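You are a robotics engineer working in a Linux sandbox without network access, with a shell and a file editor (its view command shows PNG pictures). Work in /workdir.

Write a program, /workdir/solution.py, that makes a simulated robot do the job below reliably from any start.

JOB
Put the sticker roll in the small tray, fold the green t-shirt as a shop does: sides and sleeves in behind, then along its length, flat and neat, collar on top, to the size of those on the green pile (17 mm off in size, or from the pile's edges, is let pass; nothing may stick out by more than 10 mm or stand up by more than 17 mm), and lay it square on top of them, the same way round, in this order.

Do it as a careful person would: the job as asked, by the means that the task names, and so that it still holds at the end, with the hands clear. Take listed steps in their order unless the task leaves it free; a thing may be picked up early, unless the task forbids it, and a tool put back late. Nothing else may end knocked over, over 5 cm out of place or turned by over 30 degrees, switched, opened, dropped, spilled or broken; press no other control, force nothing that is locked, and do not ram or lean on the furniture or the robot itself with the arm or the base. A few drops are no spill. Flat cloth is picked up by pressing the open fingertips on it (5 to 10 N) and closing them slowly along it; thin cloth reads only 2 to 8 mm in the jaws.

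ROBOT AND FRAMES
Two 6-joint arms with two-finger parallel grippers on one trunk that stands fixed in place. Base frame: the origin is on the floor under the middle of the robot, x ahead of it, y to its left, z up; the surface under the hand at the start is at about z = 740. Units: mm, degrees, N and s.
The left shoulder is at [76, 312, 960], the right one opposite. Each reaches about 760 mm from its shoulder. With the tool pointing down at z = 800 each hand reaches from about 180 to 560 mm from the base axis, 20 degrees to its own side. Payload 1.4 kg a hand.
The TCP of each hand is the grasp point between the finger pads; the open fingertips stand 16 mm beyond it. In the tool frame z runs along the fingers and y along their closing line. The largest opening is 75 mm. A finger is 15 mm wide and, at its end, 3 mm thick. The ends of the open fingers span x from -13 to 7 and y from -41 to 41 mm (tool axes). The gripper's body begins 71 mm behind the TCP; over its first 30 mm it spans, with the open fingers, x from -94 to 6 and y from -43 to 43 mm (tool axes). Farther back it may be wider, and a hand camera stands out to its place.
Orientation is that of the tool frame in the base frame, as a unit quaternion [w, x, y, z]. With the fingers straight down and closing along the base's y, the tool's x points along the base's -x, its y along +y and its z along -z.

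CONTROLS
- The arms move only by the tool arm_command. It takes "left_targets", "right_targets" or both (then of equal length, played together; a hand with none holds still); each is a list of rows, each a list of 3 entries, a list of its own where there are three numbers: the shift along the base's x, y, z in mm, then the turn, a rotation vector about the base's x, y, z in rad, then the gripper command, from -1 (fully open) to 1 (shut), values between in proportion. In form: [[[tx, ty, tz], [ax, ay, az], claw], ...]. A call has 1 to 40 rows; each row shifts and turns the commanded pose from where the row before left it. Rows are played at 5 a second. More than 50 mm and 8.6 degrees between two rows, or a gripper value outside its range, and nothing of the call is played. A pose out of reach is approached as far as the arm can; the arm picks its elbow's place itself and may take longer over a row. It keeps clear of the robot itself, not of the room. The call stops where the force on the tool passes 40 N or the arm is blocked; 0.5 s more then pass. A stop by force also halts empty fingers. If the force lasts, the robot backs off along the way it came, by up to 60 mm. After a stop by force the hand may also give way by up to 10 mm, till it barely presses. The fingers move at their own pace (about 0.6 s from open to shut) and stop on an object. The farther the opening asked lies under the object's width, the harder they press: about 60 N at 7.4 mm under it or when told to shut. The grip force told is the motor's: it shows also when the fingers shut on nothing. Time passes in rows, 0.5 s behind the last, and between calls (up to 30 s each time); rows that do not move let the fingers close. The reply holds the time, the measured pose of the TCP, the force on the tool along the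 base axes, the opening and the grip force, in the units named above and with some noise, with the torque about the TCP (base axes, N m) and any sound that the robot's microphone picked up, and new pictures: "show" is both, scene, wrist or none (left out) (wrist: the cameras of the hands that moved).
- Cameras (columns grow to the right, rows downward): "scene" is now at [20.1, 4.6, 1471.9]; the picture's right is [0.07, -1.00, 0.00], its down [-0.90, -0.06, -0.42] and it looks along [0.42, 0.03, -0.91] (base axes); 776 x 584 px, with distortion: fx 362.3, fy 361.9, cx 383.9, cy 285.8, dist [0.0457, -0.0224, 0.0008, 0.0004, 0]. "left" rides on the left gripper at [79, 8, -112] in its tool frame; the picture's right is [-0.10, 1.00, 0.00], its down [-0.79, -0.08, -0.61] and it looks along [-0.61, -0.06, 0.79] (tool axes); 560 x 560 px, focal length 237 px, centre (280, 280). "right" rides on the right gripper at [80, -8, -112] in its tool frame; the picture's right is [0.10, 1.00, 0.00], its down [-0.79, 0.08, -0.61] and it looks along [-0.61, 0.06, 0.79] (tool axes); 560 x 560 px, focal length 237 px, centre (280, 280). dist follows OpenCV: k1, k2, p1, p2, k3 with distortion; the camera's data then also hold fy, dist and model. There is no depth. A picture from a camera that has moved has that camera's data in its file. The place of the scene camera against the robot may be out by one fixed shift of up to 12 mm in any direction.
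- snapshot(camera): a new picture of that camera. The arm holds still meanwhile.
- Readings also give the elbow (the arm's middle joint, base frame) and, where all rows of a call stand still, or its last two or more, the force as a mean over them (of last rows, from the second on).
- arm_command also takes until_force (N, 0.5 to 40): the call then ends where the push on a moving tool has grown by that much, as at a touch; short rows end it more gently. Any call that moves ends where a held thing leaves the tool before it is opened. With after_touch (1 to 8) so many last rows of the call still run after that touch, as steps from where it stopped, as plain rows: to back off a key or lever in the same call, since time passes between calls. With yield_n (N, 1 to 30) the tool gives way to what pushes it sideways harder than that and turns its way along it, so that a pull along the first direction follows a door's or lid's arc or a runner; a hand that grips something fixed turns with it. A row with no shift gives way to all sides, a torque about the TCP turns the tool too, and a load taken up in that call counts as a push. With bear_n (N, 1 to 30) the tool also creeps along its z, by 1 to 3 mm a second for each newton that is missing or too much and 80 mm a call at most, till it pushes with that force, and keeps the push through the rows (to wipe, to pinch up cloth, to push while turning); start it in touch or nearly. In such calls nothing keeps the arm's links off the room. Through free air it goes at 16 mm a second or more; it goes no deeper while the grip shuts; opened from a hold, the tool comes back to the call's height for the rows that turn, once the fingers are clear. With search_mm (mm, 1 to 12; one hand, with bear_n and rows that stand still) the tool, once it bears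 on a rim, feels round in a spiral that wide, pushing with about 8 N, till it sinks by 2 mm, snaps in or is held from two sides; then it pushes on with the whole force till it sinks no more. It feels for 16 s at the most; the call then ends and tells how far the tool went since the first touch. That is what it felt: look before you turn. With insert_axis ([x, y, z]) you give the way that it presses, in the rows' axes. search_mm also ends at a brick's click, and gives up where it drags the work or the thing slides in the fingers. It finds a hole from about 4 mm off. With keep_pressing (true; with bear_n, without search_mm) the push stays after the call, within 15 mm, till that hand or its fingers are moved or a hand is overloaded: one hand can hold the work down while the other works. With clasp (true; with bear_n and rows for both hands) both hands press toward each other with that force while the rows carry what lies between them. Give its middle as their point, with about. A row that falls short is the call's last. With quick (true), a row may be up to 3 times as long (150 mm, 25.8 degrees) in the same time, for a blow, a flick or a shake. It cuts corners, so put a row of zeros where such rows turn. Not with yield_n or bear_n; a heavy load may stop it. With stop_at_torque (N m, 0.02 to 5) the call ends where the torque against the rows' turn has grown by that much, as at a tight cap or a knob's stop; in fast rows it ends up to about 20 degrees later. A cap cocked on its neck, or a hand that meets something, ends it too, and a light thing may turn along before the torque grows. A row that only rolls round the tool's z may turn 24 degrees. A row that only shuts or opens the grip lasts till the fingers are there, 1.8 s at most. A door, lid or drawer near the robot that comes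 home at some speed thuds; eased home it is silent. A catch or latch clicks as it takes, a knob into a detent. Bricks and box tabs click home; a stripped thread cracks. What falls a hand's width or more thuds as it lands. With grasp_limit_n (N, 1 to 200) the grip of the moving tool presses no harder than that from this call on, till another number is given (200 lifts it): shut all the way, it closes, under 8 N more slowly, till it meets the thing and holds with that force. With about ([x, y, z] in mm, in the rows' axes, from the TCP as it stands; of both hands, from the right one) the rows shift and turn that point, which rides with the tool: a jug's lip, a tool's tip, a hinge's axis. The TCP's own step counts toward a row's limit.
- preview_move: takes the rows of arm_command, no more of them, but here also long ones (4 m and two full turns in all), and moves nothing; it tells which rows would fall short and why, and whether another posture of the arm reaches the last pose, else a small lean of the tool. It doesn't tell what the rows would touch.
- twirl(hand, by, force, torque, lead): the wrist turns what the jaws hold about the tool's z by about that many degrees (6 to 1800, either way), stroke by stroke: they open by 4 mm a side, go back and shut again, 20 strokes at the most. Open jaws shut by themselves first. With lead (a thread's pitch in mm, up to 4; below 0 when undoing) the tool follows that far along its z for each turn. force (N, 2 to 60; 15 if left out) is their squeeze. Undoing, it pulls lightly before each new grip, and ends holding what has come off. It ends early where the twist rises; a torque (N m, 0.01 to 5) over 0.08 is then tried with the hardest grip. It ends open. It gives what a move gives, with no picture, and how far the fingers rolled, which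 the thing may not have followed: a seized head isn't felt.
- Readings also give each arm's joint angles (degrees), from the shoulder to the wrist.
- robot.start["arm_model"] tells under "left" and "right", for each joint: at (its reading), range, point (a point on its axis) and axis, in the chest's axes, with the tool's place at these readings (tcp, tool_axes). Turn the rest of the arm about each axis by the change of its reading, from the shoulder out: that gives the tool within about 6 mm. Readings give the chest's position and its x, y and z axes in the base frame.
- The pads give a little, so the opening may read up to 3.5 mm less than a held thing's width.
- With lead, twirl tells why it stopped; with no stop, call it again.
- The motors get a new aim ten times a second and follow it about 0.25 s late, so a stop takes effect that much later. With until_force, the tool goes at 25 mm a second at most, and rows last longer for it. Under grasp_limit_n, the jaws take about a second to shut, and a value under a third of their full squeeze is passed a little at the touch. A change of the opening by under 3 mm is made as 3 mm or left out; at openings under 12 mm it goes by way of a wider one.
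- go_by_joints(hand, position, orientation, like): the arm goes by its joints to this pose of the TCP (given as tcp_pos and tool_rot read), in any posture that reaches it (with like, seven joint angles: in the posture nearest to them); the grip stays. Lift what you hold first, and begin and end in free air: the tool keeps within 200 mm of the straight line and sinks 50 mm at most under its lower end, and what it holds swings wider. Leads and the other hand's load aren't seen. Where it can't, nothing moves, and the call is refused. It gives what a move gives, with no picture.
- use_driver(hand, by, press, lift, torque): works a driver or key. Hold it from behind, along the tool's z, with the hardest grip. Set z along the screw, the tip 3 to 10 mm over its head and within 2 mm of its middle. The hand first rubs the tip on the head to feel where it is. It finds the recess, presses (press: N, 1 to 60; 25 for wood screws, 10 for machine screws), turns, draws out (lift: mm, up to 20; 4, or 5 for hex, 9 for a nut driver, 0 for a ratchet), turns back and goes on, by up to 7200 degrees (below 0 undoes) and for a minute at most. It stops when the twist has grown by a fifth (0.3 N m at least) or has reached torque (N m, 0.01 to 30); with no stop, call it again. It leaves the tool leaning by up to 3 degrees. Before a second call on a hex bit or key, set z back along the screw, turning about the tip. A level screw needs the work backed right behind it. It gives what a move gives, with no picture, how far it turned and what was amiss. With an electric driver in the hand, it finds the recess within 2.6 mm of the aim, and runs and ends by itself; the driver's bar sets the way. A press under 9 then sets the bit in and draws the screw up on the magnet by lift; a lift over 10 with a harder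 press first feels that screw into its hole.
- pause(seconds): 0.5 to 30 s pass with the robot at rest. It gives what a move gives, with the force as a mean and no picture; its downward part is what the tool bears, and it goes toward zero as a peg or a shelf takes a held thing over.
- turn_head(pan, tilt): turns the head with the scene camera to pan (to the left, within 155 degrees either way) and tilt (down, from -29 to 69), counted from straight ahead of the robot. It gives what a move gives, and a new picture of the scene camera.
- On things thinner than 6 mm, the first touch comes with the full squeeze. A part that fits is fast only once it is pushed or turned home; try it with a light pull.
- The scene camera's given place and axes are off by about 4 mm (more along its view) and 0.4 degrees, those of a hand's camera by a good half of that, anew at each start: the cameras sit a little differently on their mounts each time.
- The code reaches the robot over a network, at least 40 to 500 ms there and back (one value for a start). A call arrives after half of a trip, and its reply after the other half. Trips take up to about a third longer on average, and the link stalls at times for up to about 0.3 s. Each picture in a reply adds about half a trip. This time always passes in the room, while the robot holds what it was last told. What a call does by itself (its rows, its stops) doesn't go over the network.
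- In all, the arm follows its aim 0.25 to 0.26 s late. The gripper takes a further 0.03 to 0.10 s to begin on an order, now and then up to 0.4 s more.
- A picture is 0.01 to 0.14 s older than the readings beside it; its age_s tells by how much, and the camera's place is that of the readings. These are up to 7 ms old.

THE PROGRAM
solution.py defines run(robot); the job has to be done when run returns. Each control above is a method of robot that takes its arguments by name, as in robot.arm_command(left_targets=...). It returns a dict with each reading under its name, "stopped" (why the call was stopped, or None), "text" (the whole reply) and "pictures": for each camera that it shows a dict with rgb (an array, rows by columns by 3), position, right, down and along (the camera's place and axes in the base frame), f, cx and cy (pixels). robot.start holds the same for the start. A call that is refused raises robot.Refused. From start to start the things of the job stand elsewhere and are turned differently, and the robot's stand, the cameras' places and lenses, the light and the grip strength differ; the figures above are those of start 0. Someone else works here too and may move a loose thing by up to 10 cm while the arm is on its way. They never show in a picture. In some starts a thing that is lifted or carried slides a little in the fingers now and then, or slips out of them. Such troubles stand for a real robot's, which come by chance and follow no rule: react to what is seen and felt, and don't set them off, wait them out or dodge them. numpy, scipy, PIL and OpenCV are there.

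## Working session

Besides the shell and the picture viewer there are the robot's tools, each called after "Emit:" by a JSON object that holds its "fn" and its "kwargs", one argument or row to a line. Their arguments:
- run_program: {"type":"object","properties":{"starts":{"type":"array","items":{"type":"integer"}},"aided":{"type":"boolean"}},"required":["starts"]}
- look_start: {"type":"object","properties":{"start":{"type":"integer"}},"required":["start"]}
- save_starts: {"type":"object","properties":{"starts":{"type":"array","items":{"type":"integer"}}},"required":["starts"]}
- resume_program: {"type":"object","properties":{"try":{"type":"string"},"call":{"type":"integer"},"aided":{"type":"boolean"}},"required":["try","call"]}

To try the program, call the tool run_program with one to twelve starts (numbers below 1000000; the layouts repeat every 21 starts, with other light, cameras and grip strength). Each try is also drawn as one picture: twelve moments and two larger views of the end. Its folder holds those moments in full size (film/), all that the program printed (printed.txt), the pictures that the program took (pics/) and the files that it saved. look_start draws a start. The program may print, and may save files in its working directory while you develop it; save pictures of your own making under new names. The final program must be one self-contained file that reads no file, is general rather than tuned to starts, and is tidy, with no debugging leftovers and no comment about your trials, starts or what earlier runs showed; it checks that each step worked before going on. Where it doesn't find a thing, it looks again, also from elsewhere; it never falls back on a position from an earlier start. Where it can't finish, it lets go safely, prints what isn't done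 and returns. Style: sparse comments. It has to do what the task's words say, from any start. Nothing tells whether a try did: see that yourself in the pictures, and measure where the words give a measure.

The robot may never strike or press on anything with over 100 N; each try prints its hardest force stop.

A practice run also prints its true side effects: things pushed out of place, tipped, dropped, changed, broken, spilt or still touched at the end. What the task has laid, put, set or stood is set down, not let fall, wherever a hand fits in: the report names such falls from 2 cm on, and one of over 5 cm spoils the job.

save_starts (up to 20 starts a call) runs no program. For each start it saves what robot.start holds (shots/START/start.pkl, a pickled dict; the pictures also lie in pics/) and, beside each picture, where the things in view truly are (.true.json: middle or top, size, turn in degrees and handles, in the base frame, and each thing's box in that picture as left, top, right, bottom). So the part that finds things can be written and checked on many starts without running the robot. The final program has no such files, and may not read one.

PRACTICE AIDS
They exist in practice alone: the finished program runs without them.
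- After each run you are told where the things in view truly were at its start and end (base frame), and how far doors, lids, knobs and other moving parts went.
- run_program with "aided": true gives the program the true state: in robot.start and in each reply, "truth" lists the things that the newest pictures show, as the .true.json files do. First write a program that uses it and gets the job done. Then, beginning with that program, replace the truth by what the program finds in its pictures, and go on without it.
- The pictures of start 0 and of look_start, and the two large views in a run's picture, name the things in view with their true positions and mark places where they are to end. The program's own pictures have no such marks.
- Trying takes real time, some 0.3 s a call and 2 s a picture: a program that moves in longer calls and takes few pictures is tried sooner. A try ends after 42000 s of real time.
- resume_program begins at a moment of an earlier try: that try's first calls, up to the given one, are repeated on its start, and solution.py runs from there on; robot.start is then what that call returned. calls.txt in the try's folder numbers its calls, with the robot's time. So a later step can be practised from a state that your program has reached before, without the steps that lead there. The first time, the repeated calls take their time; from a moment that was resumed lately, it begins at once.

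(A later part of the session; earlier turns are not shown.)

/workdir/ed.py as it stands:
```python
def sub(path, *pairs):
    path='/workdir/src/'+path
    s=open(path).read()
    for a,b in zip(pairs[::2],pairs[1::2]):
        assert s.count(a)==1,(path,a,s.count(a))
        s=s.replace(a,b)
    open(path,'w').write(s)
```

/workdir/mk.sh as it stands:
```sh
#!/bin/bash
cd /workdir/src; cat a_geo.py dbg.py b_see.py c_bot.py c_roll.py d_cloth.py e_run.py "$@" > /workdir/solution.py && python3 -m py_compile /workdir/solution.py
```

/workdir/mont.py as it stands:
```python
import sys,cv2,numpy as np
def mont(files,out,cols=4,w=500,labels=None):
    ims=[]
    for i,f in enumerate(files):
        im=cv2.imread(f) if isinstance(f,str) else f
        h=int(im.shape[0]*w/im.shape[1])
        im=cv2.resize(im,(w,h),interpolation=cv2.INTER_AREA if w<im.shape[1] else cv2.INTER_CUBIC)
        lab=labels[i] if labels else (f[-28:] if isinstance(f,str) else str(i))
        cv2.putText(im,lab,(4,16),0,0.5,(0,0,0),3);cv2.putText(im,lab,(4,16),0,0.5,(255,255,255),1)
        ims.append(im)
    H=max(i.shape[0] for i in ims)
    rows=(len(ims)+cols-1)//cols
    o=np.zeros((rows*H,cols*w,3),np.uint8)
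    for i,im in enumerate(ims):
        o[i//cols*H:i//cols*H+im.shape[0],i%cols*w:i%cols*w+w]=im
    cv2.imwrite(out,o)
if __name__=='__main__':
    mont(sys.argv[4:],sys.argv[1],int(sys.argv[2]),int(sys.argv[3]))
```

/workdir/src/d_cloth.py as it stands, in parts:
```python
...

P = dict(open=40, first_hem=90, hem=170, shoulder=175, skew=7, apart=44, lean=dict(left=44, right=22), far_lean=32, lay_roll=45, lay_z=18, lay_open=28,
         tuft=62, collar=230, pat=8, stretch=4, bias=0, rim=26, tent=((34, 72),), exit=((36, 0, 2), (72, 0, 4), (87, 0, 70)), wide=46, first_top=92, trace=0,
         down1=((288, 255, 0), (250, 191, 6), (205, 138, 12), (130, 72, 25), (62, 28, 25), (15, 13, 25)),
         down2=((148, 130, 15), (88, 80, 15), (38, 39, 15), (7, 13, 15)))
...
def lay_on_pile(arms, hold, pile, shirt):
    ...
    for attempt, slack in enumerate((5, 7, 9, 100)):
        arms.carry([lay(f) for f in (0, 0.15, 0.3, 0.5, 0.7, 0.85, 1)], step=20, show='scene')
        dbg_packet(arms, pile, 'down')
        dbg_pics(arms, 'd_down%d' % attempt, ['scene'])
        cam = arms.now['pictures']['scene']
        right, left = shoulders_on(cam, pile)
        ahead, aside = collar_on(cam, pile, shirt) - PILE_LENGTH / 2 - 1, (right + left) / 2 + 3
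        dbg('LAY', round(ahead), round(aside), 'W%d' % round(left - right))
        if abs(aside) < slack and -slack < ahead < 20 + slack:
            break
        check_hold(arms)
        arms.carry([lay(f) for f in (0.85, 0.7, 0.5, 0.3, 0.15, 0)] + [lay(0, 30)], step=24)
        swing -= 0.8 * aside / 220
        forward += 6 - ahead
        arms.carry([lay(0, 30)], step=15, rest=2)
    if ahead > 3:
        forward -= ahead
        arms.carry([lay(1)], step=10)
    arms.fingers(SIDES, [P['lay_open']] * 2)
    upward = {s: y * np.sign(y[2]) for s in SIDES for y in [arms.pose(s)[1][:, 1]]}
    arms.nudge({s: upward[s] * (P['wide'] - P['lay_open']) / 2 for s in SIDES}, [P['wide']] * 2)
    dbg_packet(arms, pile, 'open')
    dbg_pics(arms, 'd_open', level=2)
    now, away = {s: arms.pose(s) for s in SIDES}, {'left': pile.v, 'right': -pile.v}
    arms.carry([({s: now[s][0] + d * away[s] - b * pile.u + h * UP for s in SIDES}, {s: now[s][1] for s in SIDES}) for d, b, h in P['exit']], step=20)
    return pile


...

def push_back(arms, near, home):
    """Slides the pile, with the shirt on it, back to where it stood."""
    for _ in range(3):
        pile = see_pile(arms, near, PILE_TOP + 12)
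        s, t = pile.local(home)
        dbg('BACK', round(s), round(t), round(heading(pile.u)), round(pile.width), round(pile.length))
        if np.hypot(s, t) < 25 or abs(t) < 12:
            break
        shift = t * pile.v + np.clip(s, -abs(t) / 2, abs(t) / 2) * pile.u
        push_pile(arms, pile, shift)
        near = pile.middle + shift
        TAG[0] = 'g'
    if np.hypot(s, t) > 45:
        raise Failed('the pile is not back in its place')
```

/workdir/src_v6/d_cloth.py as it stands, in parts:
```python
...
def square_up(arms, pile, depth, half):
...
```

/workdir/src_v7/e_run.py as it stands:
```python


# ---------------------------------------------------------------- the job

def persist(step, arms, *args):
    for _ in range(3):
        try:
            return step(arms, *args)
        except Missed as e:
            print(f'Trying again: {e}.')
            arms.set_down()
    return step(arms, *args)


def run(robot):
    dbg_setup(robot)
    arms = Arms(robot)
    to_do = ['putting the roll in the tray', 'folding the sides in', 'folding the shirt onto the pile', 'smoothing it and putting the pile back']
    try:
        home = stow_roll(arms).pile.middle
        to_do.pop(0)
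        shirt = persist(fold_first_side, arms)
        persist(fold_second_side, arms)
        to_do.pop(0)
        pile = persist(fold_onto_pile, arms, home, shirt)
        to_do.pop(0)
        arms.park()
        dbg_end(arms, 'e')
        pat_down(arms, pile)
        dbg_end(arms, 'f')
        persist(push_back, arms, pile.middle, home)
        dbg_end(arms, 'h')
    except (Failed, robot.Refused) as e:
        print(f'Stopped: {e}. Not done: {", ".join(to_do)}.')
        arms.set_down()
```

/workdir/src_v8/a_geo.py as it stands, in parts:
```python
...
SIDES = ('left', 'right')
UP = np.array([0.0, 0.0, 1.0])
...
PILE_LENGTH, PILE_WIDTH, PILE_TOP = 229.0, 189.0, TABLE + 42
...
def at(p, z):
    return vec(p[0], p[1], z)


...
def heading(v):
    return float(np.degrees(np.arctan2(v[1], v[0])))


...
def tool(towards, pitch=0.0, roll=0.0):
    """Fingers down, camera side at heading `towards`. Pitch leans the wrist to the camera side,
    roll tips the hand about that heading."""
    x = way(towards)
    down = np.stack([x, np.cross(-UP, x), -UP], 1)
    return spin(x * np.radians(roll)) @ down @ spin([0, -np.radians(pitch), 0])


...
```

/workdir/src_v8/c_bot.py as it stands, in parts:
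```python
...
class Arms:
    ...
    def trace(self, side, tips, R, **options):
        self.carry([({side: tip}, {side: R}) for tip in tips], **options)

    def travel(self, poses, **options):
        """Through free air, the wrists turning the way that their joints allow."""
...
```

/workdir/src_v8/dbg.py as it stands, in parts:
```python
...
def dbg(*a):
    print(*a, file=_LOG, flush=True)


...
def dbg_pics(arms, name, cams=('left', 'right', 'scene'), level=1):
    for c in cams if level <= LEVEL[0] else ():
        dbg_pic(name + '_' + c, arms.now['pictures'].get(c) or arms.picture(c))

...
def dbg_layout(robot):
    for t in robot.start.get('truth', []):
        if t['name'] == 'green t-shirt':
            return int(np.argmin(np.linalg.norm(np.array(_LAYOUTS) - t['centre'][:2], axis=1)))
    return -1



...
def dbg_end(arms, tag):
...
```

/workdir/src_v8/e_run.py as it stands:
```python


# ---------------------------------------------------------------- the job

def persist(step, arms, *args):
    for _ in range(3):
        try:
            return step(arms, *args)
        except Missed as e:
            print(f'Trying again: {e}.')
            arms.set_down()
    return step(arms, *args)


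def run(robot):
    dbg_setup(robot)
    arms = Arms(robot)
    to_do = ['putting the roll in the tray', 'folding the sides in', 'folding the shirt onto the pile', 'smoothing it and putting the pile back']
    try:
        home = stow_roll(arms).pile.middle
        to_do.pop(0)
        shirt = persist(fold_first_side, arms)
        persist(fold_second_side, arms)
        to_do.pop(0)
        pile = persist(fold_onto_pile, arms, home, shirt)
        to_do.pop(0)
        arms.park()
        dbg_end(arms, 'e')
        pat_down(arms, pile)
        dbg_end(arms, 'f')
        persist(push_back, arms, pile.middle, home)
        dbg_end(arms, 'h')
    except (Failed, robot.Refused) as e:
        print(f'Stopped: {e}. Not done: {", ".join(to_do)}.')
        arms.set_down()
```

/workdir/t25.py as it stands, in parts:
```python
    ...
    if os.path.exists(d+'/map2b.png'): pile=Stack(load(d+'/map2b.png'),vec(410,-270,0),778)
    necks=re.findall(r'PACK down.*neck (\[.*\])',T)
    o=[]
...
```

```bash
cd /workdir; for d in runs/024_* runs/025_*; do echo $d $(grep PARAM $d/log.txt | cut -c1-100); grep "^END" $d/log.txt | sed 's/own.*neck/neck/' | cut -c1-150; done
```

```text
runs/024_start0 PARAM 0 {'shoulder': 160, 'cant': 0, 'skew': 1.5, 'sq': 92}
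runs/024_start1 PARAM 1 {'shoulder': 168, 'cant': 0, 'skew': 3, 'sq': 92}
END top 814.0 [[-105, -82], [-113, 79], [94, -105], [97, 89]] neck [103, 5] centre [-8, -1] size None
END top 815.0 [[-104, -84], [-113, 79], [94, -98], [97, 90]] neck [104, 6] centre [-8, -1] size None
runs/024_start11 PARAM 11 {'shoulder': 160, 'cant': 5, 'skew': 1.5, 'sq': 82}
runs/024_start14 PARAM 14 {'shoulder': 168, 'cant': 5, 'skew': 3, 'sq': 82}
runs/024_start15 PARAM 15 {'shoulder': 160, 'cant': 0, 'skew': 4.5, 'sq': 82}
END top 820.0 [[-94, -80], [-97, 80], [95, -88], [95, 72]] neck [94, 0] centre [-10, -2] size None
END top 821.0 [[-95, -81], [-98, 81], [94, -79], [95, 74]] neck [93, 1] centre [-10, -1] size None
runs/024_start16 PARAM 16 {'shoulder': 168, 'cant': 0, 'skew': 1.5, 'sq': 82}
END top 815.0 [[-108, -64], [-110, 87], [84, -108], [109, 74]] neck [107, -14] centre [-7, 7] size None
END top 815.0 [[-109, -62], [-111, 88], [89, -96], [108, 75]] neck [107, -12] centre [-8, 9] size None
runs/024_start18 PARAM 18 {'shoulder': 160, 'cant': 5, 'skew': 3, 'sq': 82}
END top 822.0 [[-93, -74], [-108, 86], [84, -95], [77, 116]] neck [100, -6] centre [-8, 8] size None
END top 822.0 [[-94, -75], [-109, 84], [109, -63], [68, 126]] neck [100, -7] centre [-9, 6] size None
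runs/024_start19 PARAM 19 {'shoulder': 168, 'cant': 5, 'skew': 4.5, 'sq': 82}
runs/024_start2 PARAM 2 {'shoulder': 160, 'cant': 5, 'skew': 4.5, 'sq': 92}
runs/024_start3 PARAM 3 {'shoulder': 168, 'cant': 5, 'skew': 1.5, 'sq': 92}
runs/024_start7 PARAM 7 {'shoulder': 160, 'cant': 0, 'skew': 3, 'sq': 92}
END top 825.0 [[-99, -76], [-109, 85], [100, -69], [77, 110]] neck [107, 5] centre [-7, 9] size None
END top 824.0 [[-98, -76], [-109, 83], [102, -69], [75, 109]] neck [107, 4] centre [-6, 9] size None
runs/024_start9 PARAM 9 {'shoulder': 168, 'cant': 0, 'skew': 4.5, 'sq': 92}
END top 816.0 [[-122, -78], [-124, 86], [91, -94], [94, 95]] neck [102, -4] centre [-21, 7] size None
END top 816.0 [[-122, -78], [-124, 86], [93, -91], [93, 95]] neck [102, -4] centre [-21, 7] size None
runs/025_start0 PARAM 0 {'shoulder': 172, 'hem': 158, 'skew': 0}
END top 817.0 [[-101, -72], [-109, 91], [86, -109], [93, 103]] neck [102, -2] centre [-4, 8] size None
runs/025_start10 PARAM 10 {'shoulder': 180, 'hem': 158, 'skew': 5}
END top 816.0 [[-98, -97], [-112, 79], [92, -107], [91, 102]] neck [101, 6] centre [-8, -3] size None
runs/025_start13 PARAM 13 {'shoulder': 172, 'hem': 168, 'skew': 0}
END top 814.0 [[-117, -71], [-100, 93], [92, -101], [97, 96]] neck [105, -2] centre [-9, 3] size None
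runs/025_start14 PARAM 14 {'shoulder': 180, 'hem': 168, 'skew': 2.5}
END top 816.0 [[-99, -80], [-105, 82], [96, -96], [85, 94]] neck [101, 3] centre [-6, 4] size None
runs/025_start15 PARAM 15 {'shoulder': 172, 'hem': 158, 'skew': 5}
END top 822.0 [[-99, -88], [-116, 61], [97, -78], [99, 71]] neck [101, -5] centre [-10, -5] size None
runs/025_start16 PARAM 16 {'shoulder': 180, 'hem': 158, 'skew': 0}
END top 818.0 [[-99, -74], [-105, 83], [93, -101], [93, 101]] neck [104, -14] centre [-4, 6] size None
runs/025_start17 PARAM 17 {'shoulder': 172, 'hem': 168, 'skew': 2.5}
END top 815.0 [[-107, -75], [-114, 72], [96, -88], [91, 97]] neck [98, 11] centre [-7, 0] size None
runs/025_start18 PARAM 18 {'shoulder': 180, 'hem': 168, 'skew': 5}
END top 814.0 [[-111, -85], [-100, 88], [87, -107], [90, 98]] neck [101, 0] centre [-8, 0] size None
runs/025_start3 PARAM 3 {'shoulder': 180, 'hem': 158, 'skew': 2.5}
END top 815.0 [[-96, -84], [-109, 94], [81, -115], [86, 118]] neck [103, 0] centre [-6, 10] size None
runs/025_start4 PARAM 4 {'shoulder': 172, 'hem': 168, 'skew': 5}
END top 816.0 [[-126, -63], [-105, 85], [84, -109], [105, 86]] neck [103, -22] centre [-10, 2] size None
runs/025_start7 PARAM 7 {'shoulder': 180, 'hem': 168, 'skew': 0}
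END top 812.0 [[-105, -77], [-120, 82], [89, -105], [95, 92]] neck [102, -8] centre [-11, 6] size None
runs/025_start8 PARAM 8 {'shoulder': 172, 'hem': 158, 'skew': 2.5}
END top 813.0 [[-101, -88], [-104, 84], [94, -92], [93, 94]] neck [104, 5] centre [-8, 1] size None
```

```bash
cd /workdir; cat > /tmp/e.py <<'E'
import sys; sys.path.insert(0,'/workdir')
from ed import sub
sub('d_cloth.py', "{s: upward[s] * (P['wide'] - P['lay_open']) / 2 for s in SIDES}", "{s: upward[s] * (P['wide'] - P['lay_open']) / 2 + 6 * UP for s in SIDES}")
sub('d_cloth.py', "first_hem=90, hem=170, shoulder=175, skew=7, apart=44", "first_hem=88, hem=170, shoulder=184, skew=6.5, apart=46, sq_lean=0")
sub('d_cloth.py', "tuft=62", "tuft=77", "tent=((34, 72),)", "tent=((34, 72), (34, 52))", "first_top=92", "first_top=98")
sub('d_cloth.py', "if abs(aside) < slack and -slack", "if abs(aside) < max(slack, min((left - right - 170) / 2, 10)) and -slack")
sub('d_cloth.py', "def push_back(arms", '''def square_up(arms, pile):
    """Pushes the shirt's sides flush with the pile's."""
    for sign, depth in ((-1, 7), (1, 2)):
        R = tool(heading(-sign * pile.v), P['sq_lean'])

        def beside(s, gap, z=PILE_TOP - 12):
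            return at(pile.middle + s * pile.u + sign * (PILE_WIDTH / 2 + 7 + gap) * pile.v, z)

        arms.travel({'right': (beside(48, 38, PILE_TOP + 100), R)}, opening=46)
        arms.trace('right', [beside(48, 38, PILE_TOP + 25), beside(48, 38)], R, step=25, level=True)
        arms.trace('right', [beside(48, -depth), beside(48, 20), beside(71, 20), beside(71, -depth)], R, step=10, level=True)
        dbg_pics(arms, 'square%d' % (sign > 0), ['right', 'scene'])
        arms.trace('right', [beside(71, 30), beside(71, 30, PILE_TOP + 100)], R, step=25)


def push_back(arms''')
sub('e_run.py', "        persist(push_back", "        square_up(arms, pile)\n        dbg_end(arms, 's')\n        persist(push_back")
E
python3 /tmp/e.py; cat > src/x1.py <<'E'


def dbg_setup(robot):
    global stow_roll, push_back
    k = dbg_layout(robot)
    i = [1, 2, 3, 4, 6, 7, 9, 10, 11, 13, 17, 18].index(k)
    V = dict(sq_lean=[2, 12][i % 2], shoulder=[182, 188][i // 2 % 2])
    P.update(V)
    dbg('PARAM', k, V)
    stow_roll = dbg_no_roll
    push_back = lambda *a: None
E
./mk.sh x1.py; python3 fake.py 7 | tail -24 | cut -c1-220;  python3 fake.py 1 | tail -24 | cut -c1-220
```

```text
    miss [[0, 0, 0]]
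 t172.2 w5 n18 R [230, -520, 930] F[1, 0, 0] w60.0 [('r', 172, 0, 0)]  
    miss [[0, 0, 0]]
END no truth
 t175.2 w5 n11 R [522, -355, 882] F[1, 0, 0] w46.0 [('r', 112, 12, 0)]  
    miss [[0, 0, 0]]
 t177.2 w5 n6 R [522, -355, 770] F[1, 0, 0] w46.0 [('r', 110, 12, 0)]  
    miss [[0, 0, 0]]
 t180.8 w5 n14 R [528, -305, 770] F[1, 0, 0] w46.0 [('r', 110, 12, 0)]  
    miss [[0, 0, 0]]
 t183.0 w5 n7 R [541, -340, 882] F[1, 0, 0] w46.0 [('r', 110, 12, 0)]  
    miss [[0, 0, 0]]
 t189.2 w5 n27 R [425, -94, 882] F[1, 0, 0] w46.0 [('r', -72, 12, 0)]  
    miss [[0, 0, 0]]
 t191.2 w5 n6 R [425, -94, 770] F[1, 0, 0] w46.0 [('r', -70, 12, 0)]  
    miss [[0, 0, 0]]
 t194.8 w5 n14 R [460, -123, 770] F[1, 0, 0] w46.0 [('r', -70, 12, 0)]  
    miss [[0, 0, 0]]
 t197.0 w5 n7 R [449, -93, 882] F[1, 0, 0] w46.0 [('r', -70, 12, 0)]  
    miss [[0, 0, 0]]
 t201.2 w5 n17 R [230, -520, 930] F[1, 0, 0] w46.0 [('r', 172, 0, 0)]  
    miss [[0, 0, 0]]
END no truth

    miss [[0, 0, 0]]
 t186.8 w5 n15 R [230, -520, 930] F[2, 0, 0] w60.0 [('r', 173, 0, 0)]  
    miss [[0, 0, 0]]
END no truth
 t190.0 w5 n12 R [469, -409, 882] F[2, 0, 0] w46.0 [('r', 98, 2, 0)]  
    miss [[0, 0, 0]]
 t192.0 w5 n6 R [469, -409, 770] F[2, 0, 0] w46.0 [('r', 97, 2, 0)]  
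    miss [[0, 0, 0]]
 t195.6 w5 n14 R [486, -361, 770] F[2, 0, 0] w46.0 [('r', 97, 2, 0)]  
    miss [[0, 0, 0]]
 t197.8 w5 n7 R [490, -398, 882] F[2, 0, 0] w46.0 [('r', 97, 2, 0)]  
    miss [[0, 0, 0]]
 t204.0 w5 n27 R [435, -132, 882] F[2, 0, 0] w46.0 [('r', -86, 2, 0)]  
    miss [[0, 0, 0]]
 t206.0 w5 n6 R [435, -132, 770] F[2, 0, 0] w46.0 [('r', -83, 2, 0)]  
    miss [[0, 0, 0]]
 t209.6 w5 n14 R [463, -169, 770] F[2, 0, 0] w46.0 [('r', -83, 2, 0)]  
    miss [[0, 0, 0]]
 t211.8 w5 n7 R [459, -137, 882] F[2, 0, 0] w46.0 [('r', -83, 2, 0)]  
    miss [[0, 0, 0]]
 t215.8 w5 n16 R [230, -520, 930] F[2, 0, 0] w46.0 [('r', 172, 0, 0)]  
    miss [[0, 0, 0]]
END no truth
```

Emit:
{"fn": "run_program", "kwargs": {
  "starts": [1,2,3,4,6,7,9,10,11,13,17,18],
  "aided": true
}}

```text
start 1: the program ran to its end; ended at 237 s after 183 calls; force stops 0; side effects: prize pile was pushed out of place; picture: runs/035_start1/film.png
truly, at the start (base frame, mm): sticker roll middle [339.0, 261.0, 754.0], turned 170.0 degrees; prize dish top [627.0, -376.0, 744.0], turned -180.0 degrees; green t-shirt middle [427.0, -12.0, 742.0], its own corners (two of the hem, then the upper outer ends) [[577.0, 231.0, 742.0], [245.0, 208.0, 742.0], [184.0, -144.0, 743.0], [687.0, -109.0, 743.0]], the middle of its top edge [442.0, -214.0, 742.0], 100% lying open; folded green t-shirt middle [424.0, -375.0, 771.0], turned -83.0 degrees; folded green t-shirt middle [424.0, -367.0, 750.0], turned -86.0 degrees; small tray middle [627.0, -376.0, 751.0], turned -180.0 degrees
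truly, at the end (base frame, mm): sticker roll middle [339.0, 261.0, 754.0], turned 170.0 degrees; prize dish top [627.0, -376.0, 744.0], turned -180.0 degrees; green t-shirt middle [403.0, -283.0, 794.0], its own corners (two of the hem, then the upper outer ends) [[474.0, -210.0, 787.0], [494.0, -287.0, 787.0], [470.0, -231.0, 790.0], [477.0, -292.0, 801.0]], the middle of its top edge [513.0, -283.0, 784.0], 28% lying open; folded green t-shirt middle [411.0, -281.0, 771.0], turned -81.0 degrees; folded green t-shirt middle [412.0, -275.0, 750.0], turned -82.0 degrees

start 2: the program ran to its end; ended at 244 s after 181 calls; force stops 0; side effects: prize pile was pushed out of place; picture: runs/035_start2/film.png
truly, at the start (base frame, mm): sticker roll middle [323.0, 312.0, 754.0], turned 46.0 degrees; prize dish top [631.0, -318.0, 744.0], turned -166.0 degrees; green t-shirt middle [405.0, 5.0, 742.0], its own corners (two of the hem, then the upper outer ends) [[525.0, 264.0, 742.0], [198.0, 202.0, 742.0], [179.0, -155.0, 743.0], [675.0, -60.0, 743.0]], the middle of its top edge [443.0, -194.0, 742.0], 100% lying open; folded green t-shirt middle [423.0, -343.0, 771.0], turned -85.0 degrees; folded green t-shirt middle [421.0, -342.0, 750.0], turned -88.0 degrees
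truly, at the end (base frame, mm): sticker roll middle [323.0, 312.0, 754.0], turned 46.0 degrees; prize dish top [631.0, -318.0, 744.0], turned -166.0 degrees; green t-shirt middle [399.0, -262.0, 793.0], its own corners (two of the hem, then the upper outer ends) [[499.0, -222.0, 788.0], [501.0, -286.0, 789.0], [449.0, -203.0, 793.0], [447.0, -294.0, 796.0]], the middle of its top edge [505.0, -269.0, 787.0], 26% lying open; folded green t-shirt middle [407.0, -262.0, 771.0], turned -86.0 degrees; folded green t-shirt middle [407.0, -261.0, 750.0], turned -85.0 degrees

start 3: the program ran to its end; ended at 235 s after 167 calls; force stops 0; side effects: none; picture: runs/035_start3/film.png
truly, at the start (base frame, mm): sticker roll middle [402.0, 421.0, 754.0], turned 55.0 degrees; prize dish top [621.0, -303.0, 744.0], turned 170.0 degrees; green t-shirt middle [415.0, 85.0, 742.0], its own corners (two of the hem, then the upper outer ends) [[553.0, 335.0, 742.0], [222.0, 295.0, 742.0], [178.0, -59.0, 743.0], [679.0, 1.0, 743.0]], the middle of its top edge [439.0, -116.0, 742.0], 100% lying open; folded green t-shirt middle [406.0, -259.0, 771.0], turned -86.0 degrees; folded green t-shirt middle [405.0, -256.0, 750.0], turned -89.0 degrees; small tray middle [621.0, -303.0, 751.0], turned 170.0 degrees
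truly, at the end (base frame, mm): sticker roll middle [402.0, 421.0, 754.0], turned 55.0 degrees; prize dish top [621.0, -303.0, 744.0], turned 170.0 degrees; green t-shirt middle [394.0, -254.0, 793.0], its own corners (two of the hem, then the upper outer ends) [[492.0, -225.0, 784.0], [478.0, -286.0, 786.0], [447.0, -193.0, 791.0], [448.0, -301.0, 802.0]], the middle of its top edge [508.0, -261.0, 783.0], 27% lying open; folded green t-shirt middle [404.0, -257.0, 771.0], turned -86.0 degrees; folded green t-shirt middle [404.0, -254.0, 750.0], turned -89.0 degrees

start 4: the program ran to its end; ended at 217 s after 169 calls; force stops 0; side effects: none; picture: runs/035_start4/film.png
truly, at the start (base frame, mm): sticker roll middle [425.0, 365.0, 754.0], turned 29.0 degrees; prize dish top [601.0, -327.0, 744.0], turned 173.0 degrees; green t-shirt middle [439.0, 47.0, 742.0], its own corners (two of the hem, then the upper outer ends) [[610.0, 276.0, 742.0], [277.0, 282.0, 742.0], [185.0, -63.0, 743.0], [690.0, -72.0, 743.0]], the middle of its top edge [436.0, -156.0, 742.0], 100% lying open; folded green t-shirt middle [386.0, -316.0, 771.0], turned -77.0 degrees; folded green t-shirt middle [384.0, -309.0, 750.0], turned -80.0 degrees; small tray middle [601.0, -327.0, 751.0], turned 173.0 degrees
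truly, at the end (base frame, mm): sticker roll middle [425.0, 365.0, 754.0], turned 29.0 degrees; prize dish top [601.0, -327.0, 744.0], turned 173.0 degrees; green t-shirt middle [378.0, -312.0, 794.0], its own corners (two of the hem, then the upper outer ends) [[463.0, -276.0, 786.0], [454.0, -333.0, 786.0], [434.0, -261.0, 797.0], [448.0, -336.0, 798.0]], the middle of its top edge [485.0, -296.0, 783.0], 27% lying open; folded green t-shirt middle [382.0, -310.0, 771.0], turned -78.0 degrees; folded green t-shirt middle [382.0, -303.0, 750.0], turned -81.0 degrees

start 6: the program ran to its end; ended at 275 s after 183 calls; force stops 0; side effects: prize pile was pushed out of place; picture: runs/035_start6/film.png
truly, at the start (base frame, mm): sticker roll middle [437.0, 368.0, 754.0], turned -34.0 degrees; prize dish top [658.0, -340.0, 744.0], turned -178.0 degrees; green t-shirt middle [444.0, 15.0, 742.0], its own corners (two of the hem, then the upper outer ends) [[584.0, 264.0, 742.0], [253.0, 228.0, 742.0], [206.0, -126.0, 743.0], [707.0, -71.0, 743.0]], the middle of its top edge [466.0, -186.0, 742.0], 100% lying open; folded green t-shirt middle [451.0, -349.0, 771.0], turned -84.0 degrees; folded green t-shirt middle [451.0, -344.0, 750.0], turned -86.0 degrees
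truly, at the end (base frame, mm): sticker roll middle [437.0, 368.0, 754.0], turned -34.0 degrees; prize dish top [658.0, -340.0, 744.0], turned -178.0 degrees; green t-shirt middle [422.0, -256.0, 793.0], its own corners (two of the hem, then the upper outer ends) [[520.0, -203.0, 786.0], [495.0, -281.0, 794.0], [472.0, -198.0, 794.0], [476.0, -294.0, 799.0]], the middle of its top edge [530.0, -229.0, 783.0], 28% lying open; folded green t-shirt middle [431.0, -256.0, 771.0], turned -83.0 degrees; folded green t-shirt middle [433.0, -253.0, 750.0], turned -84.0 degrees

start 7: the program ran to its end; ended at 241 s after 169 calls; force stops 0; side effects: none; picture: runs/035_start7/film.png
truly, at the start (base frame, mm): sticker roll middle [441.0, 458.0, 754.0], turned 69.0 degrees; prize dish top [636.0, -193.0, 744.0], turned -175.0 degrees; green t-shirt middle [416.0, 119.0, 742.0], its own corners (two of the hem, then the upper outer ends) [[547.0, 372.0, 742.0], [217.0, 324.0, 742.0], [183.0, -31.0, 743.0], [682.0, 42.0, 743.0]], the middle of its top edge [445.0, -82.0, 742.0], 100% lying open; folded green t-shirt middle [423.0, -240.0, 771.0], turned -70.0 degrees; folded green t-shirt middle [421.0, -232.0, 750.0], turned -72.0 degrees; small tray middle [636.0, -193.0, 751.0], turned -175.0 degrees
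truly, at the end (base frame, mm): sticker roll middle [441.0, 458.0, 754.0], turned 69.0 degrees; prize dish top [636.0, -193.0, 744.0], turned -175.0 degrees; green t-shirt middle [406.0, -236.0, 793.0], its own corners (two of the hem, then the upper outer ends) [[483.0, -163.0, 791.0], [494.0, -240.0, 796.0], [433.0, -172.0, 792.0], [457.0, -268.0, 795.0]], the middle of its top edge [509.0, -198.0, 783.0], 27% lying open; folded green t-shirt middle [415.0, -234.0, 771.0], turned -73.0 degrees; folded green t-shirt middle [416.0, -227.0, 750.0], turned -76.0 degrees

start 9: the program ran to its end; ended at 287 s after 179 calls; force stops 0; side effects: prize pile was pushed out of place; picture: runs/035_start9/film.png
truly, at the start (base frame, mm): sticker roll middle [525.0, 240.0, 754.0], turned -62.0 degrees; prize dish top [646.0, -423.0, 744.0], turned -176.0 degrees; green t-shirt middle [422.0, -74.0, 742.0], its own corners (two of the hem, then the upper outer ends) [[554.0, 179.0, 742.0], [224.0, 132.0, 742.0], [188.0, -223.0, 743.0], [688.0, -152.0, 743.0]], the middle of its top edge [450.0, -275.0, 742.0], 100% lying open; folded green t-shirt middle [437.0, -443.0, 771.0], turned -81.0 degrees; folded green t-shirt middle [437.0, -437.0, 750.0], turned -84.0 degrees; footstool leg middle [567.0, 572.0, 619.0], turned -176.0 degrees; small tray middle [646.0, -423.0, 751.0], turned -176.0 degrees
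truly, at the end (base frame, mm): sticker roll middle [525.0, 240.0, 754.0], turned -62.0 degrees; prize dish top [646.0, -423.0, 744.0], turned -176.0 degrees; green t-shirt middle [407.0, -286.0, 793.0], its own corners (two of the hem, then the upper outer ends) [[493.0, -249.0, 787.0], [490.0, -314.0, 789.0], [467.0, -233.0, 796.0], [478.0, -305.0, 795.0]], the middle of its top edge [517.0, -268.0, 783.0], 29% lying open; folded green t-shirt middle [412.0, -289.0, 771.0], turned -78.0 degrees; folded green t-shirt middle [413.0, -285.0, 750.0], turned -79.0 degrees

start 10: the program ran to its end; ended at 245 s after 189 calls; force stops 0; side effects: none; picture: runs/035_start10/film.png
truly, at the start (base frame, mm): sticker roll middle [374.0, 333.0, 754.0], turned -78.0 degrees; prize dish top [632.0, -282.0, 744.0], turned -170.0 degrees; green t-shirt middle [417.0, 49.0, 742.0], its own corners (two of the hem, then the upper outer ends) [[546.0, 304.0, 742.0], [217.0, 252.0, 742.0], [186.0, -104.0, 743.0], [685.0, -25.0, 743.0]], the middle of its top edge [449.0, -151.0, 742.0], 100% lying open; folded green t-shirt middle [428.0, -297.0, 771.0], turned -84.0 degrees; folded green t-shirt middle [426.0, -295.0, 750.0], turned -87.0 degrees; small tray middle [632.0, -282.0, 751.0], turned -170.0 degrees
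truly, at the end (base frame, mm): sticker roll middle [374.0, 333.0, 754.0], turned -78.0 degrees; prize dish top [632.0, -282.0, 744.0], turned -170.0 degrees; green t-shirt middle [412.0, -266.0, 793.0], its own corners (two of the hem, then the upper outer ends) [[507.0, -226.0, 785.0], [494.0, -288.0, 789.0], [453.0, -194.0, 793.0], [473.0, -286.0, 805.0]], the middle of its top edge [525.0, -257.0, 783.0], 28% lying open; folded green t-shirt middle [422.0, -268.0, 771.0], turned -83.0 degrees; folded green t-shirt middle [424.0, -263.0, 750.0], turned -83.0 degrees

start 11: the program ran to its end; ended at 280 s after 189 calls; force stops 0; side effects: prize pile was pushed out of place; picture: runs/035_start11/film.png
truly, at the start (base frame, mm): sticker roll middle [457.0, 261.0, 754.0], turned -150.0 degrees; prize dish top [637.0, -403.0, 744.0], turned 180.0 degrees; green t-shirt middle [438.0, -67.0, 742.0], its own corners (two of the hem, then the upper outer ends) [[587.0, 177.0, 742.0], [255.0, 152.0, 742.0], [195.0, -200.0, 743.0], [698.0, -162.0, 743.0]], the middle of its top edge [453.0, -269.0, 742.0], 100% lying open; folded green t-shirt middle [423.0, -410.0, 771.0], turned -95.0 degrees; folded green t-shirt middle [421.0, -412.0, 750.0], turned -98.0 degrees
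truly, at the end (base frame, mm): sticker roll middle [457.0, 261.0, 754.0], turned -150.0 degrees; prize dish top [637.0, -403.0, 744.0], turned 180.0 degrees; green t-shirt middle [421.0, -272.0, 793.0], its own corners (two of the hem, then the upper outer ends) [[512.0, -261.0, 786.0], [492.0, -306.0, 790.0], [482.0, -231.0, 796.0], [472.0, -319.0, 805.0]], the middle of its top edge [528.0, -272.0, 783.0], 28% lying open; folded green t-shirt middle [429.0, -270.0, 771.0], turned -96.0 degrees; folded green t-shirt middle [429.0, -268.0, 750.0], turned -94.0 degrees

start 13: the program ran to its end; ended at 272 s after 181 calls; force stops 0; side effects: prize pile was pushed out of place; picture: runs/035_start13/film.png
truly, at the start (base frame, mm): sticker roll middle [349.0, 299.0, 754.0], turned -109.0 degrees; green t-shirt middle [421.0, 31.0, 742.0], its own corners (two of the hem, then the upper outer ends) [[559.0, 281.0, 742.0], [228.0, 241.0, 742.0], [184.0, -113.0, 743.0], [686.0, -53.0, 743.0]], the middle of its top edge [446.0, -171.0, 742.0], 100% lying open; folded green t-shirt middle [437.0, -323.0, 771.0], turned -86.0 degrees; folded green t-shirt middle [435.0, -319.0, 750.0], turned -89.0 degrees; small tray middle [639.0, -322.0, 751.0], turned -177.0 degrees
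truly, at the end (base frame, mm): sticker roll middle [349.0, 299.0, 754.0], turned -109.0 degrees; prize dish top [639.0, -322.0, 744.0], turned -177.0 degrees; green t-shirt middle [414.0, -261.0, 794.0], its own corners (two of the hem, then the upper outer ends) [[510.0, -223.0, 789.0], [489.0, -286.0, 794.0], [459.0, -184.0, 792.0], [470.0, -292.0, 799.0]], the middle of its top edge [522.0, -244.0, 783.0], 26% lying open; folded green t-shirt middle [424.0, -266.0, 771.0], turned -85.0 degrees; folded green t-shirt middle [426.0, -261.0, 750.0], turned -85.0 degrees

start 17: the program ran to its end; ended at 269 s after 188 calls; force stops 0; side effects: none; picture: runs/035_start17/film.png
truly, at the start (base frame, mm): sticker roll middle [498.0, 348.0, 754.0], turned -116.0 degrees; prize dish top [597.0, -317.0, 744.0], turned 174.0 degrees; green t-shirt middle [438.0, 66.0, 742.0], its own corners (two of the hem, then the upper outer ends) [[613.0, 291.0, 742.0], [280.0, 304.0, 742.0], [181.0, -39.0, 743.0], [685.0, -59.0, 743.0]], the middle of its top edge [430.0, -137.0, 742.0], 100% lying open; folded green t-shirt middle [383.0, -299.0, 771.0], turned -109.0 degrees; folded green t-shirt middle [382.0, -298.0, 750.0], turned -112.0 degrees; small tray middle [597.0, -317.0, 751.0], turned 174.0 degrees
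truly, at the end (base frame, mm): sticker roll middle [498.0, 348.0, 754.0], turned -116.0 degrees; prize dish top [597.0, -317.0, 744.0], turned 174.0 degrees; green t-shirt middle [383.0, -274.0, 792.0], its own corners (two of the hem, then the upper outer ends) [[490.0, -269.0, 787.0], [447.0, -333.0, 795.0], [444.0, -232.0, 796.0], [424.0, -315.0, 799.0]], the middle of its top edge [491.0, -297.0, 784.0], 29% lying open; folded green t-shirt middle [391.0, -275.0, 771.0], turned -108.0 degrees; folded green t-shirt middle [389.0, -279.0, 750.0], turned -108.0 degrees

start 18: the program ran to its end; ended at 248 s after 189 calls; force stops 0; side effects: none; picture: runs/035_start18/film.png
truly, at the start (base frame, mm): sticker roll middle [405.0, 351.0, 754.0], turned -90.0 degrees; prize dish top [640.0, -318.0, 744.0], turned -174.0 degrees; green t-shirt middle [412.0, 42.0, 742.0], its own corners (two of the hem, then the upper outer ends) [[540.0, 297.0, 742.0], [211.0, 245.0, 742.0], [181.0, -111.0, 743.0], [679.0, -32.0, 743.0]], the middle of its top edge [444.0, -158.0, 742.0], 100% lying open; folded green t-shirt middle [433.0, -318.0, 771.0], turned -79.0 degrees; folded green t-shirt middle [433.0, -311.0, 750.0], turned -81.0 degrees
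truly, at the end (base frame, mm): sticker roll middle [405.0, 351.0, 754.0], turned -90.0 degrees; prize dish top [640.0, -318.0, 744.0], turned -174.0 degrees; green t-shirt middle [412.0, -281.0, 792.0], its own corners (two of the hem, then the upper outer ends) [[509.0, -223.0, 786.0], [485.0, -295.0, 790.0], [465.0, -222.0, 791.0], [468.0, -310.0, 800.0]], the middle of its top edge [522.0, -261.0, 783.0], 28% lying open; folded green t-shirt middle [420.0, -278.0, 771.0], turned -80.0 degrees; folded green t-shirt middle [422.0, -271.0, 750.0], turned -80.0 degrees
```

```bash
cd /workdir; python3 sum.py 035 fs; python3 pk.py 035 end_f,end_s; cat runs/035*/printed.txt
```

```text
1 sq_lean 2 shoulder 182 a 3.7/4.1 b 3.7/3.7 w[176,171,173,173,183] sp-11 own[19,-33,50,-61] 
  c 5.5/6.3 d 6.7/7.8 d 8.1/8.1 LAY 7 5 W219 
   f top812 [[-103,-89],[-110,77],[83,-114],[74,111]] W225 hem[65,-17] sl[41,-20] n[100,-17] 
   s top812 [[-104,-89],[-110,77],[87,-106],[82,98]] W204 hem[60,-19] sl[40,-21] n[100,-18]
2 sq_lean 12 shoulder 182 a 4.0/3.2 b 3.6/3.8 w[163,157,167,173,185] sp-5 own[19,-8,66,-34] 
  c 4.8/6.7 d 6.9/6.8 d 7.3/7.2 LAY -1 -10 W195 
   f top815 [[-109,-81],[-97,88],[81,-103],[89,88]] W191 hem[30,-34] sl[53,-37] n[96,-17] 
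   s top815 [[-107,-83],[-98,87],[82,-100],[88,90]] W190 hem[33,-30] sl[56,-35] n[97,-14] out of reach1
3 sq_lean 2 shoulder 188 a 4.0/3.7 b 4.3/4.0 w[164,164,165,167,178] sp-3 own[20,-22,68,-48] 
  c 6.2/6.2 d 7.1/6.8 d 7.1/7.1 LAY 1 -2 W189 
   f top810 [[-113,-77],[-105,85],[84,-99],[92,94]] W193 hem[26,-34] sl[61,-47] n[104,-10] 
   s top810 [[-114,-74],[-103,86],[83,-98],[94,93]] W191 hem[26,-34] sl[61,-47] n[103,-11]
4 sq_lean 12 shoulder 188 a 3.5/3.1 b 3.9/3.5 w[166,165,173,176,189] sp-2 own[10,-22,49,-48] 
  c 5.1/5.1 d 6.6/7.0 d 9.0/9.0 LAY 2 -6 W206 
   f top813 [[-111,-72],[-86,89],[82,-102],[103,97]] W199 hem[17,-38] sl[37,-39] n[104,-7] 
   s top814 [[-112,-71],[-85,90],[88,-94],[105,93]] W187 hem[16,-37] sl[37,-39] n[104,-8]
6 sq_lean 2 shoulder 182 a 3.5/3.3 b 3.2/3.1 w[174,172,171,173,179] sp5 own[33,-16,66,-47] 
  c 6.8/5.4 d 6.5/6.4 d 7.6/8.4 LAY 5 2 W189 
   f top808 [[-109,-88],[-106,85],[89,-95],[92,103]] W198 hem[43,-33] sl[53,-42] n[102,15] 
   s top808 [[-108,-91],[-107,83],[91,-94],[92,99]] W193 hem[42,-33] sl[53,-43] n[102,15]
7 sq_lean 12 shoulder 182 a 4.1/3.7 b 3.4/3.7 w[169,168,170,172,175] sp-2 own[30,-13,68,-42] 
  c 5.4/7.0 d 7.0/6.8 d 6.6/8.3 LAY 6 3 W186 
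   f top815 [[-100,-90],[-109,80],[93,-89],[83,105]] W194 hem[53,-27] sl[56,-43] n[99,11] 
   s top816 [[-102,-89],[-108,81],[91,-91],[87,96]] W187 hem[48,-29] sl[54,-45] n[100,7]
9 sq_lean 2 shoulder 188 a 4.3/3.5 b 3.5/3.1 w[172,172,173,175,186] sp-2 own[15,-28,44,-58] 
  c 6.2/6.2 d 6.6/7.0 d 8.2/8.2 LAY 3 1 W203 
   f top810 [[-115,-70],[-100,90],[91,-102],[99,106]] W208 hem[23,-39] sl[44,-29] n[107,-1] 
   s top810 [[-115,-71],[-100,89],[91,-99],[100,96]] W195 hem[22,-41] sl[43,-29] n[107,-1]
10 sq_lean 12 shoulder 188 a 3.8/3.5 b 3.2/3.0 w[168,167,170,172,180] sp-11 own[30,-23,63,-43] 
  c 7.3/6.2 d 6.2/7.0 d 7.3/7.3 LAY 3 16 W190 LAY 7 6 W191 
   f top812 [[-109,-90],[-109,83],[94,-91],[83,101]] W192 hem[32,-28] sl[69,-24] n[102,-1] 
   s top812 [[-108,-91],[-109,83],[96,-90],[94,88]] W178 hem[31,-29] sl[70,-24] n[104,-2]
11 sq_lean 2 shoulder 182 a 3.5/4.0 b 3.5/3.7 w[168,169,172,173,183] sp1 own[28,-12,68,-38] 
  c 6.6/5.5 d 6.8/6.6 d 6.4/6.2 LAY 1 12 W201 LAY 6 1 W205 
   f top811 [[-101,-101],[-110,78],[88,-102],[88,104]] W206 hem[18,-29] sl[44,-45] n[98,8] 
   s top811 [[-101,-101],[-109,78],[89,-100],[88,101]] W201 hem[18,-29] sl[44,-44] n[99,8]
13 sq_lean 12 shoulder 182 a 3.9/3.5 b 3.7/4.4 w[160,163,161,165,173] sp-2 own[18,-20,73,-37] 
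  c 6.9/6.9 d 7.6/6.9 d 8.3/6.9 LAY 4 -2 W175 
   f top817 [[-112,-79],[-103,90],[94,-77],[86,93]] W170 hem[35,-27] sl[78,-31] n[99,12] 
   s top816 [[-111,-79],[-104,90],[96,-77],[87,94]] W171 hem[35,-26] sl[79,-30] n[100,13]
17 sq_lean 2 shoulder 188 a 3.4/3.1 b 2.2/4.2 b 3.6 w[189,186,180,181,187] sp-3 own[53,-28,66,-32] 
  c 5.7/6.0 d 7.0/6.6 d 7.6/6.8 LAY 5 5 W200 
   f top808 [[-107,-96],[-101,83],[99,-88],[82,110]] W198 hem[38,-37] sl[58,-28] n[103,11] 
   s top808 [[-107,-97],[-102,83],[99,-88],[80,109]] W197 hem[36,-38] sl[57,-28] n[102,10]
18 sq_lean 12 shoulder 188 a 3.5/3.5 b 3.5/3.5 w[177,172,173,175,184] sp-5 own[31,-22,62,-44] 
  c 6.5/5.1 d 7.0/6.8 d 6.8/7.0 LAY 8 -10 W190 LAY 6 -1 W196 
   f top810 [[-106,-91],[-107,77],[91,-99],[87,101]] W200 hem[40,-27] sl[49,-39] n[102,1] 
   s top810 [[-108,-92],[-107,77],[90,-99],[91,95]] W194 hem[39,-28] sl[47,-40] n[103,-1]
```

View /workdir/pics/m3.png

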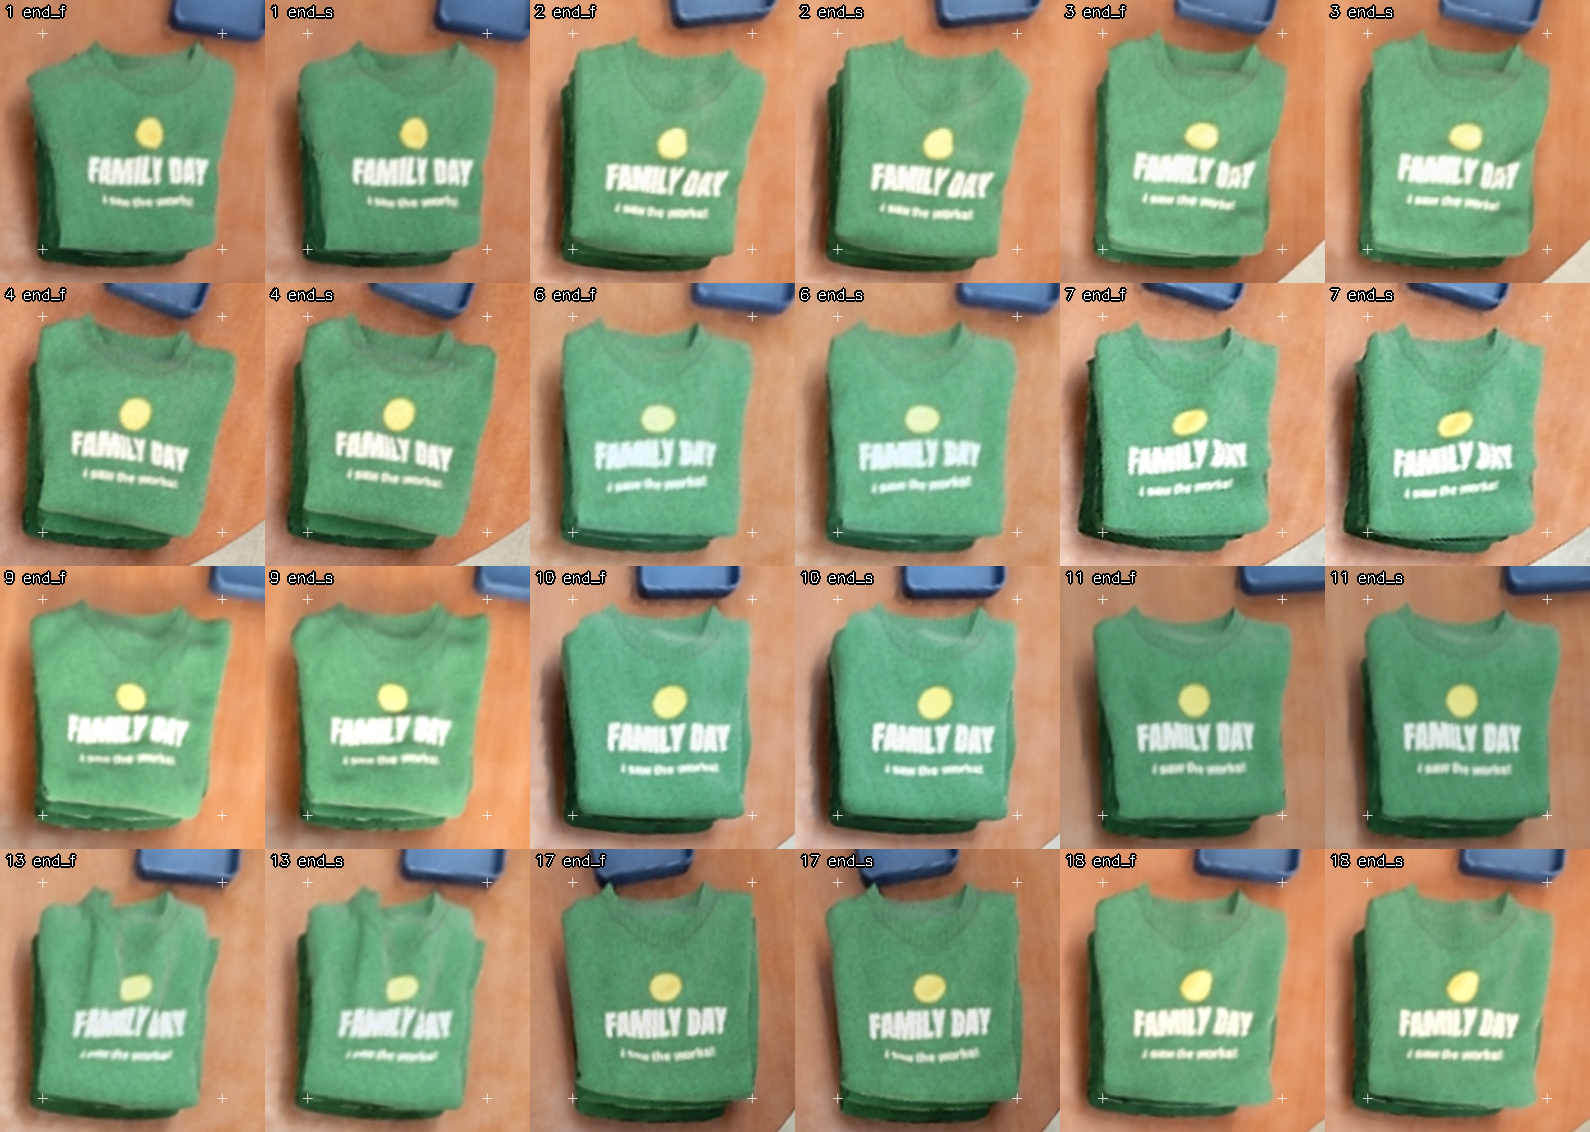

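```bash
cd /workdir; grep -B3 -A4 "out of reach" runs/035_start2/log.txt | cut -c1-300; for k in 1 2 3 4 6 7 9 10 11 13 17 18; do echo $k $(grep FRAME runs/035_start$k/log.txt | awk '{printf "%d %d %d", $2,$3,$4}') $(grep "^END" runs/035_start$k/log.txt | sed 's/.*\] \(. pile\)/\1/') $(grep -A1 "w4[56].* \[('r'" runs/035_start$k/log.txt | grep -A1 "n1[45] R.*, 7[67].\]" | grep miss); done; python3 - <<'E'
import cv2
from mont import mont
fs=['runs/035_start%d/square%d_right.png'%(k,c) for k in (1,2,9,11,17,18) for c in (0,1)]
mont([cv2.imread(f) for f in fs],'pics/m1.png',4,400,fs)
E
```

```text
 t53.5 w672 n1 R [246, 43, 756] F[1, 0, 0] w40.2 L [622, 135, 755] F[2, -1, 1] w39.6 [('r', -167, -13, 0), ('l', -167, 27, 0)]  
    miss [[1, 0, 1], [-3, 1, 0]]
 t54.5 w691 n2 R [245, 43, 743] F[1, -1, 6] w40.1 L [625, 133, 742] F[-6, 3, 1] w39.6 [('r', -167, -13, 0), ('l', -167, 27, 0)]  
 t55.8 w730 n3 R [246, 43, 741] F[0, -2, 8] w40.1 L [627, 133, 740] F[-2, 0, 12] w39.4 [('r', -167, -13, 0), ('l', -168, 27, 1)]  ["right hand out of reach, approached as far as the arm can: row 3 (row 3: the arm would meet the robot's body; short by 4.0 mm and 0.0 degrees)"]
 t58.5 w819 n8 R [246, 39, 741] F[3, 4, 11] w3.7 L [631, 121, 741] F[-5, 3, 11] w3.9 [('r', -167, -14, 2), ('l', -168, 28, 2)]  
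CLOSED [[-4.0, 13.0, -2.0], [2.0, 4.0, -2.0]]
 t60.1 w885 n4 R [247, 20, 748] F[1, 2, -2] w3.6 L [625, 113, 751] F[-5, 2, 1] w3.8 [('r', -167, -14, 1), ('l', -168, 27, 2)]  
PINCH b [(['right'], 3.6), (['left'], 3.8)]
1 412 -272 8 e pile [412, -282] 8 f pile [412, -282] 8 s pile [411, -281] 9 miss [[0, -1, -5]] miss [[1, 1, -3]]
2 419 -262 7 e pile [408, -260] 6 f pile [408, -260] 6 s pile [407, -262] 4 miss [[-4, -6, -4]] miss [[-2, -1, 0]]
3 400 -258 4 e pile [405, -257] 3 f pile [405, -257] 3 s pile [404, -257] 4 miss [[-3, -3, -4]] miss [[-1, -1, -3]]
4 385 -310 13 e pile [382, -311] 11 f pile [382, -311] 11 s pile [382, -310] 12 miss [[-4, -3, -4]] miss [[-3, 0, 1]]
6 431 -265 8 e pile [432, -258] 7 f pile [432, -258] 7 s pile [431, -256] 7 miss [[-8, -4, -5]] miss [[-8, 0, -5]]
7 428 -241 20 e pile [417, -234] 16 f pile [417, -234] 16 s pile [415, -234] 17 miss [[-5, -6, -6]] miss [[-5, 0, -1]]
9 399 -285 11 e pile [414, -293] 10 f pile [413, -293] 10 s pile [412, -289] 12 miss [[0, 0, 0]] miss [[2, 2, 3]]
10 425 -265 9 e pile [423, -268] 8 f pile [423, -268] 8 s pile [422, -268] 7 miss [[0, -2, -3]] miss [[-1, 1, 1]]
11 437 -270 -4 e pile [430, -267] -4 f pile [430, -267] -4 s pile [429, -270] -6 miss [[-2, -5, -5]] miss [[-3, -4, -6]]
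13 422 -262 7 e pile [425, -264] 6 f pile [425, -264] 6 s pile [424, -266] 5 miss [[-2, -6, -4]] miss [[-3, -1, 2]]
17 398 -280 -16 e pile [391, -277] -18 f pile [391, -277] -18 s pile [391, -275] -18 miss [[-3, -4, -2]] miss [[0, -2, -1]]
18 421 -282 12 e pile [421, -277] 11 f pile [421, -277] 11 s pile [420, -278] 10 miss [[-3, -1, -8]] miss [[0, 2, -3]]
```

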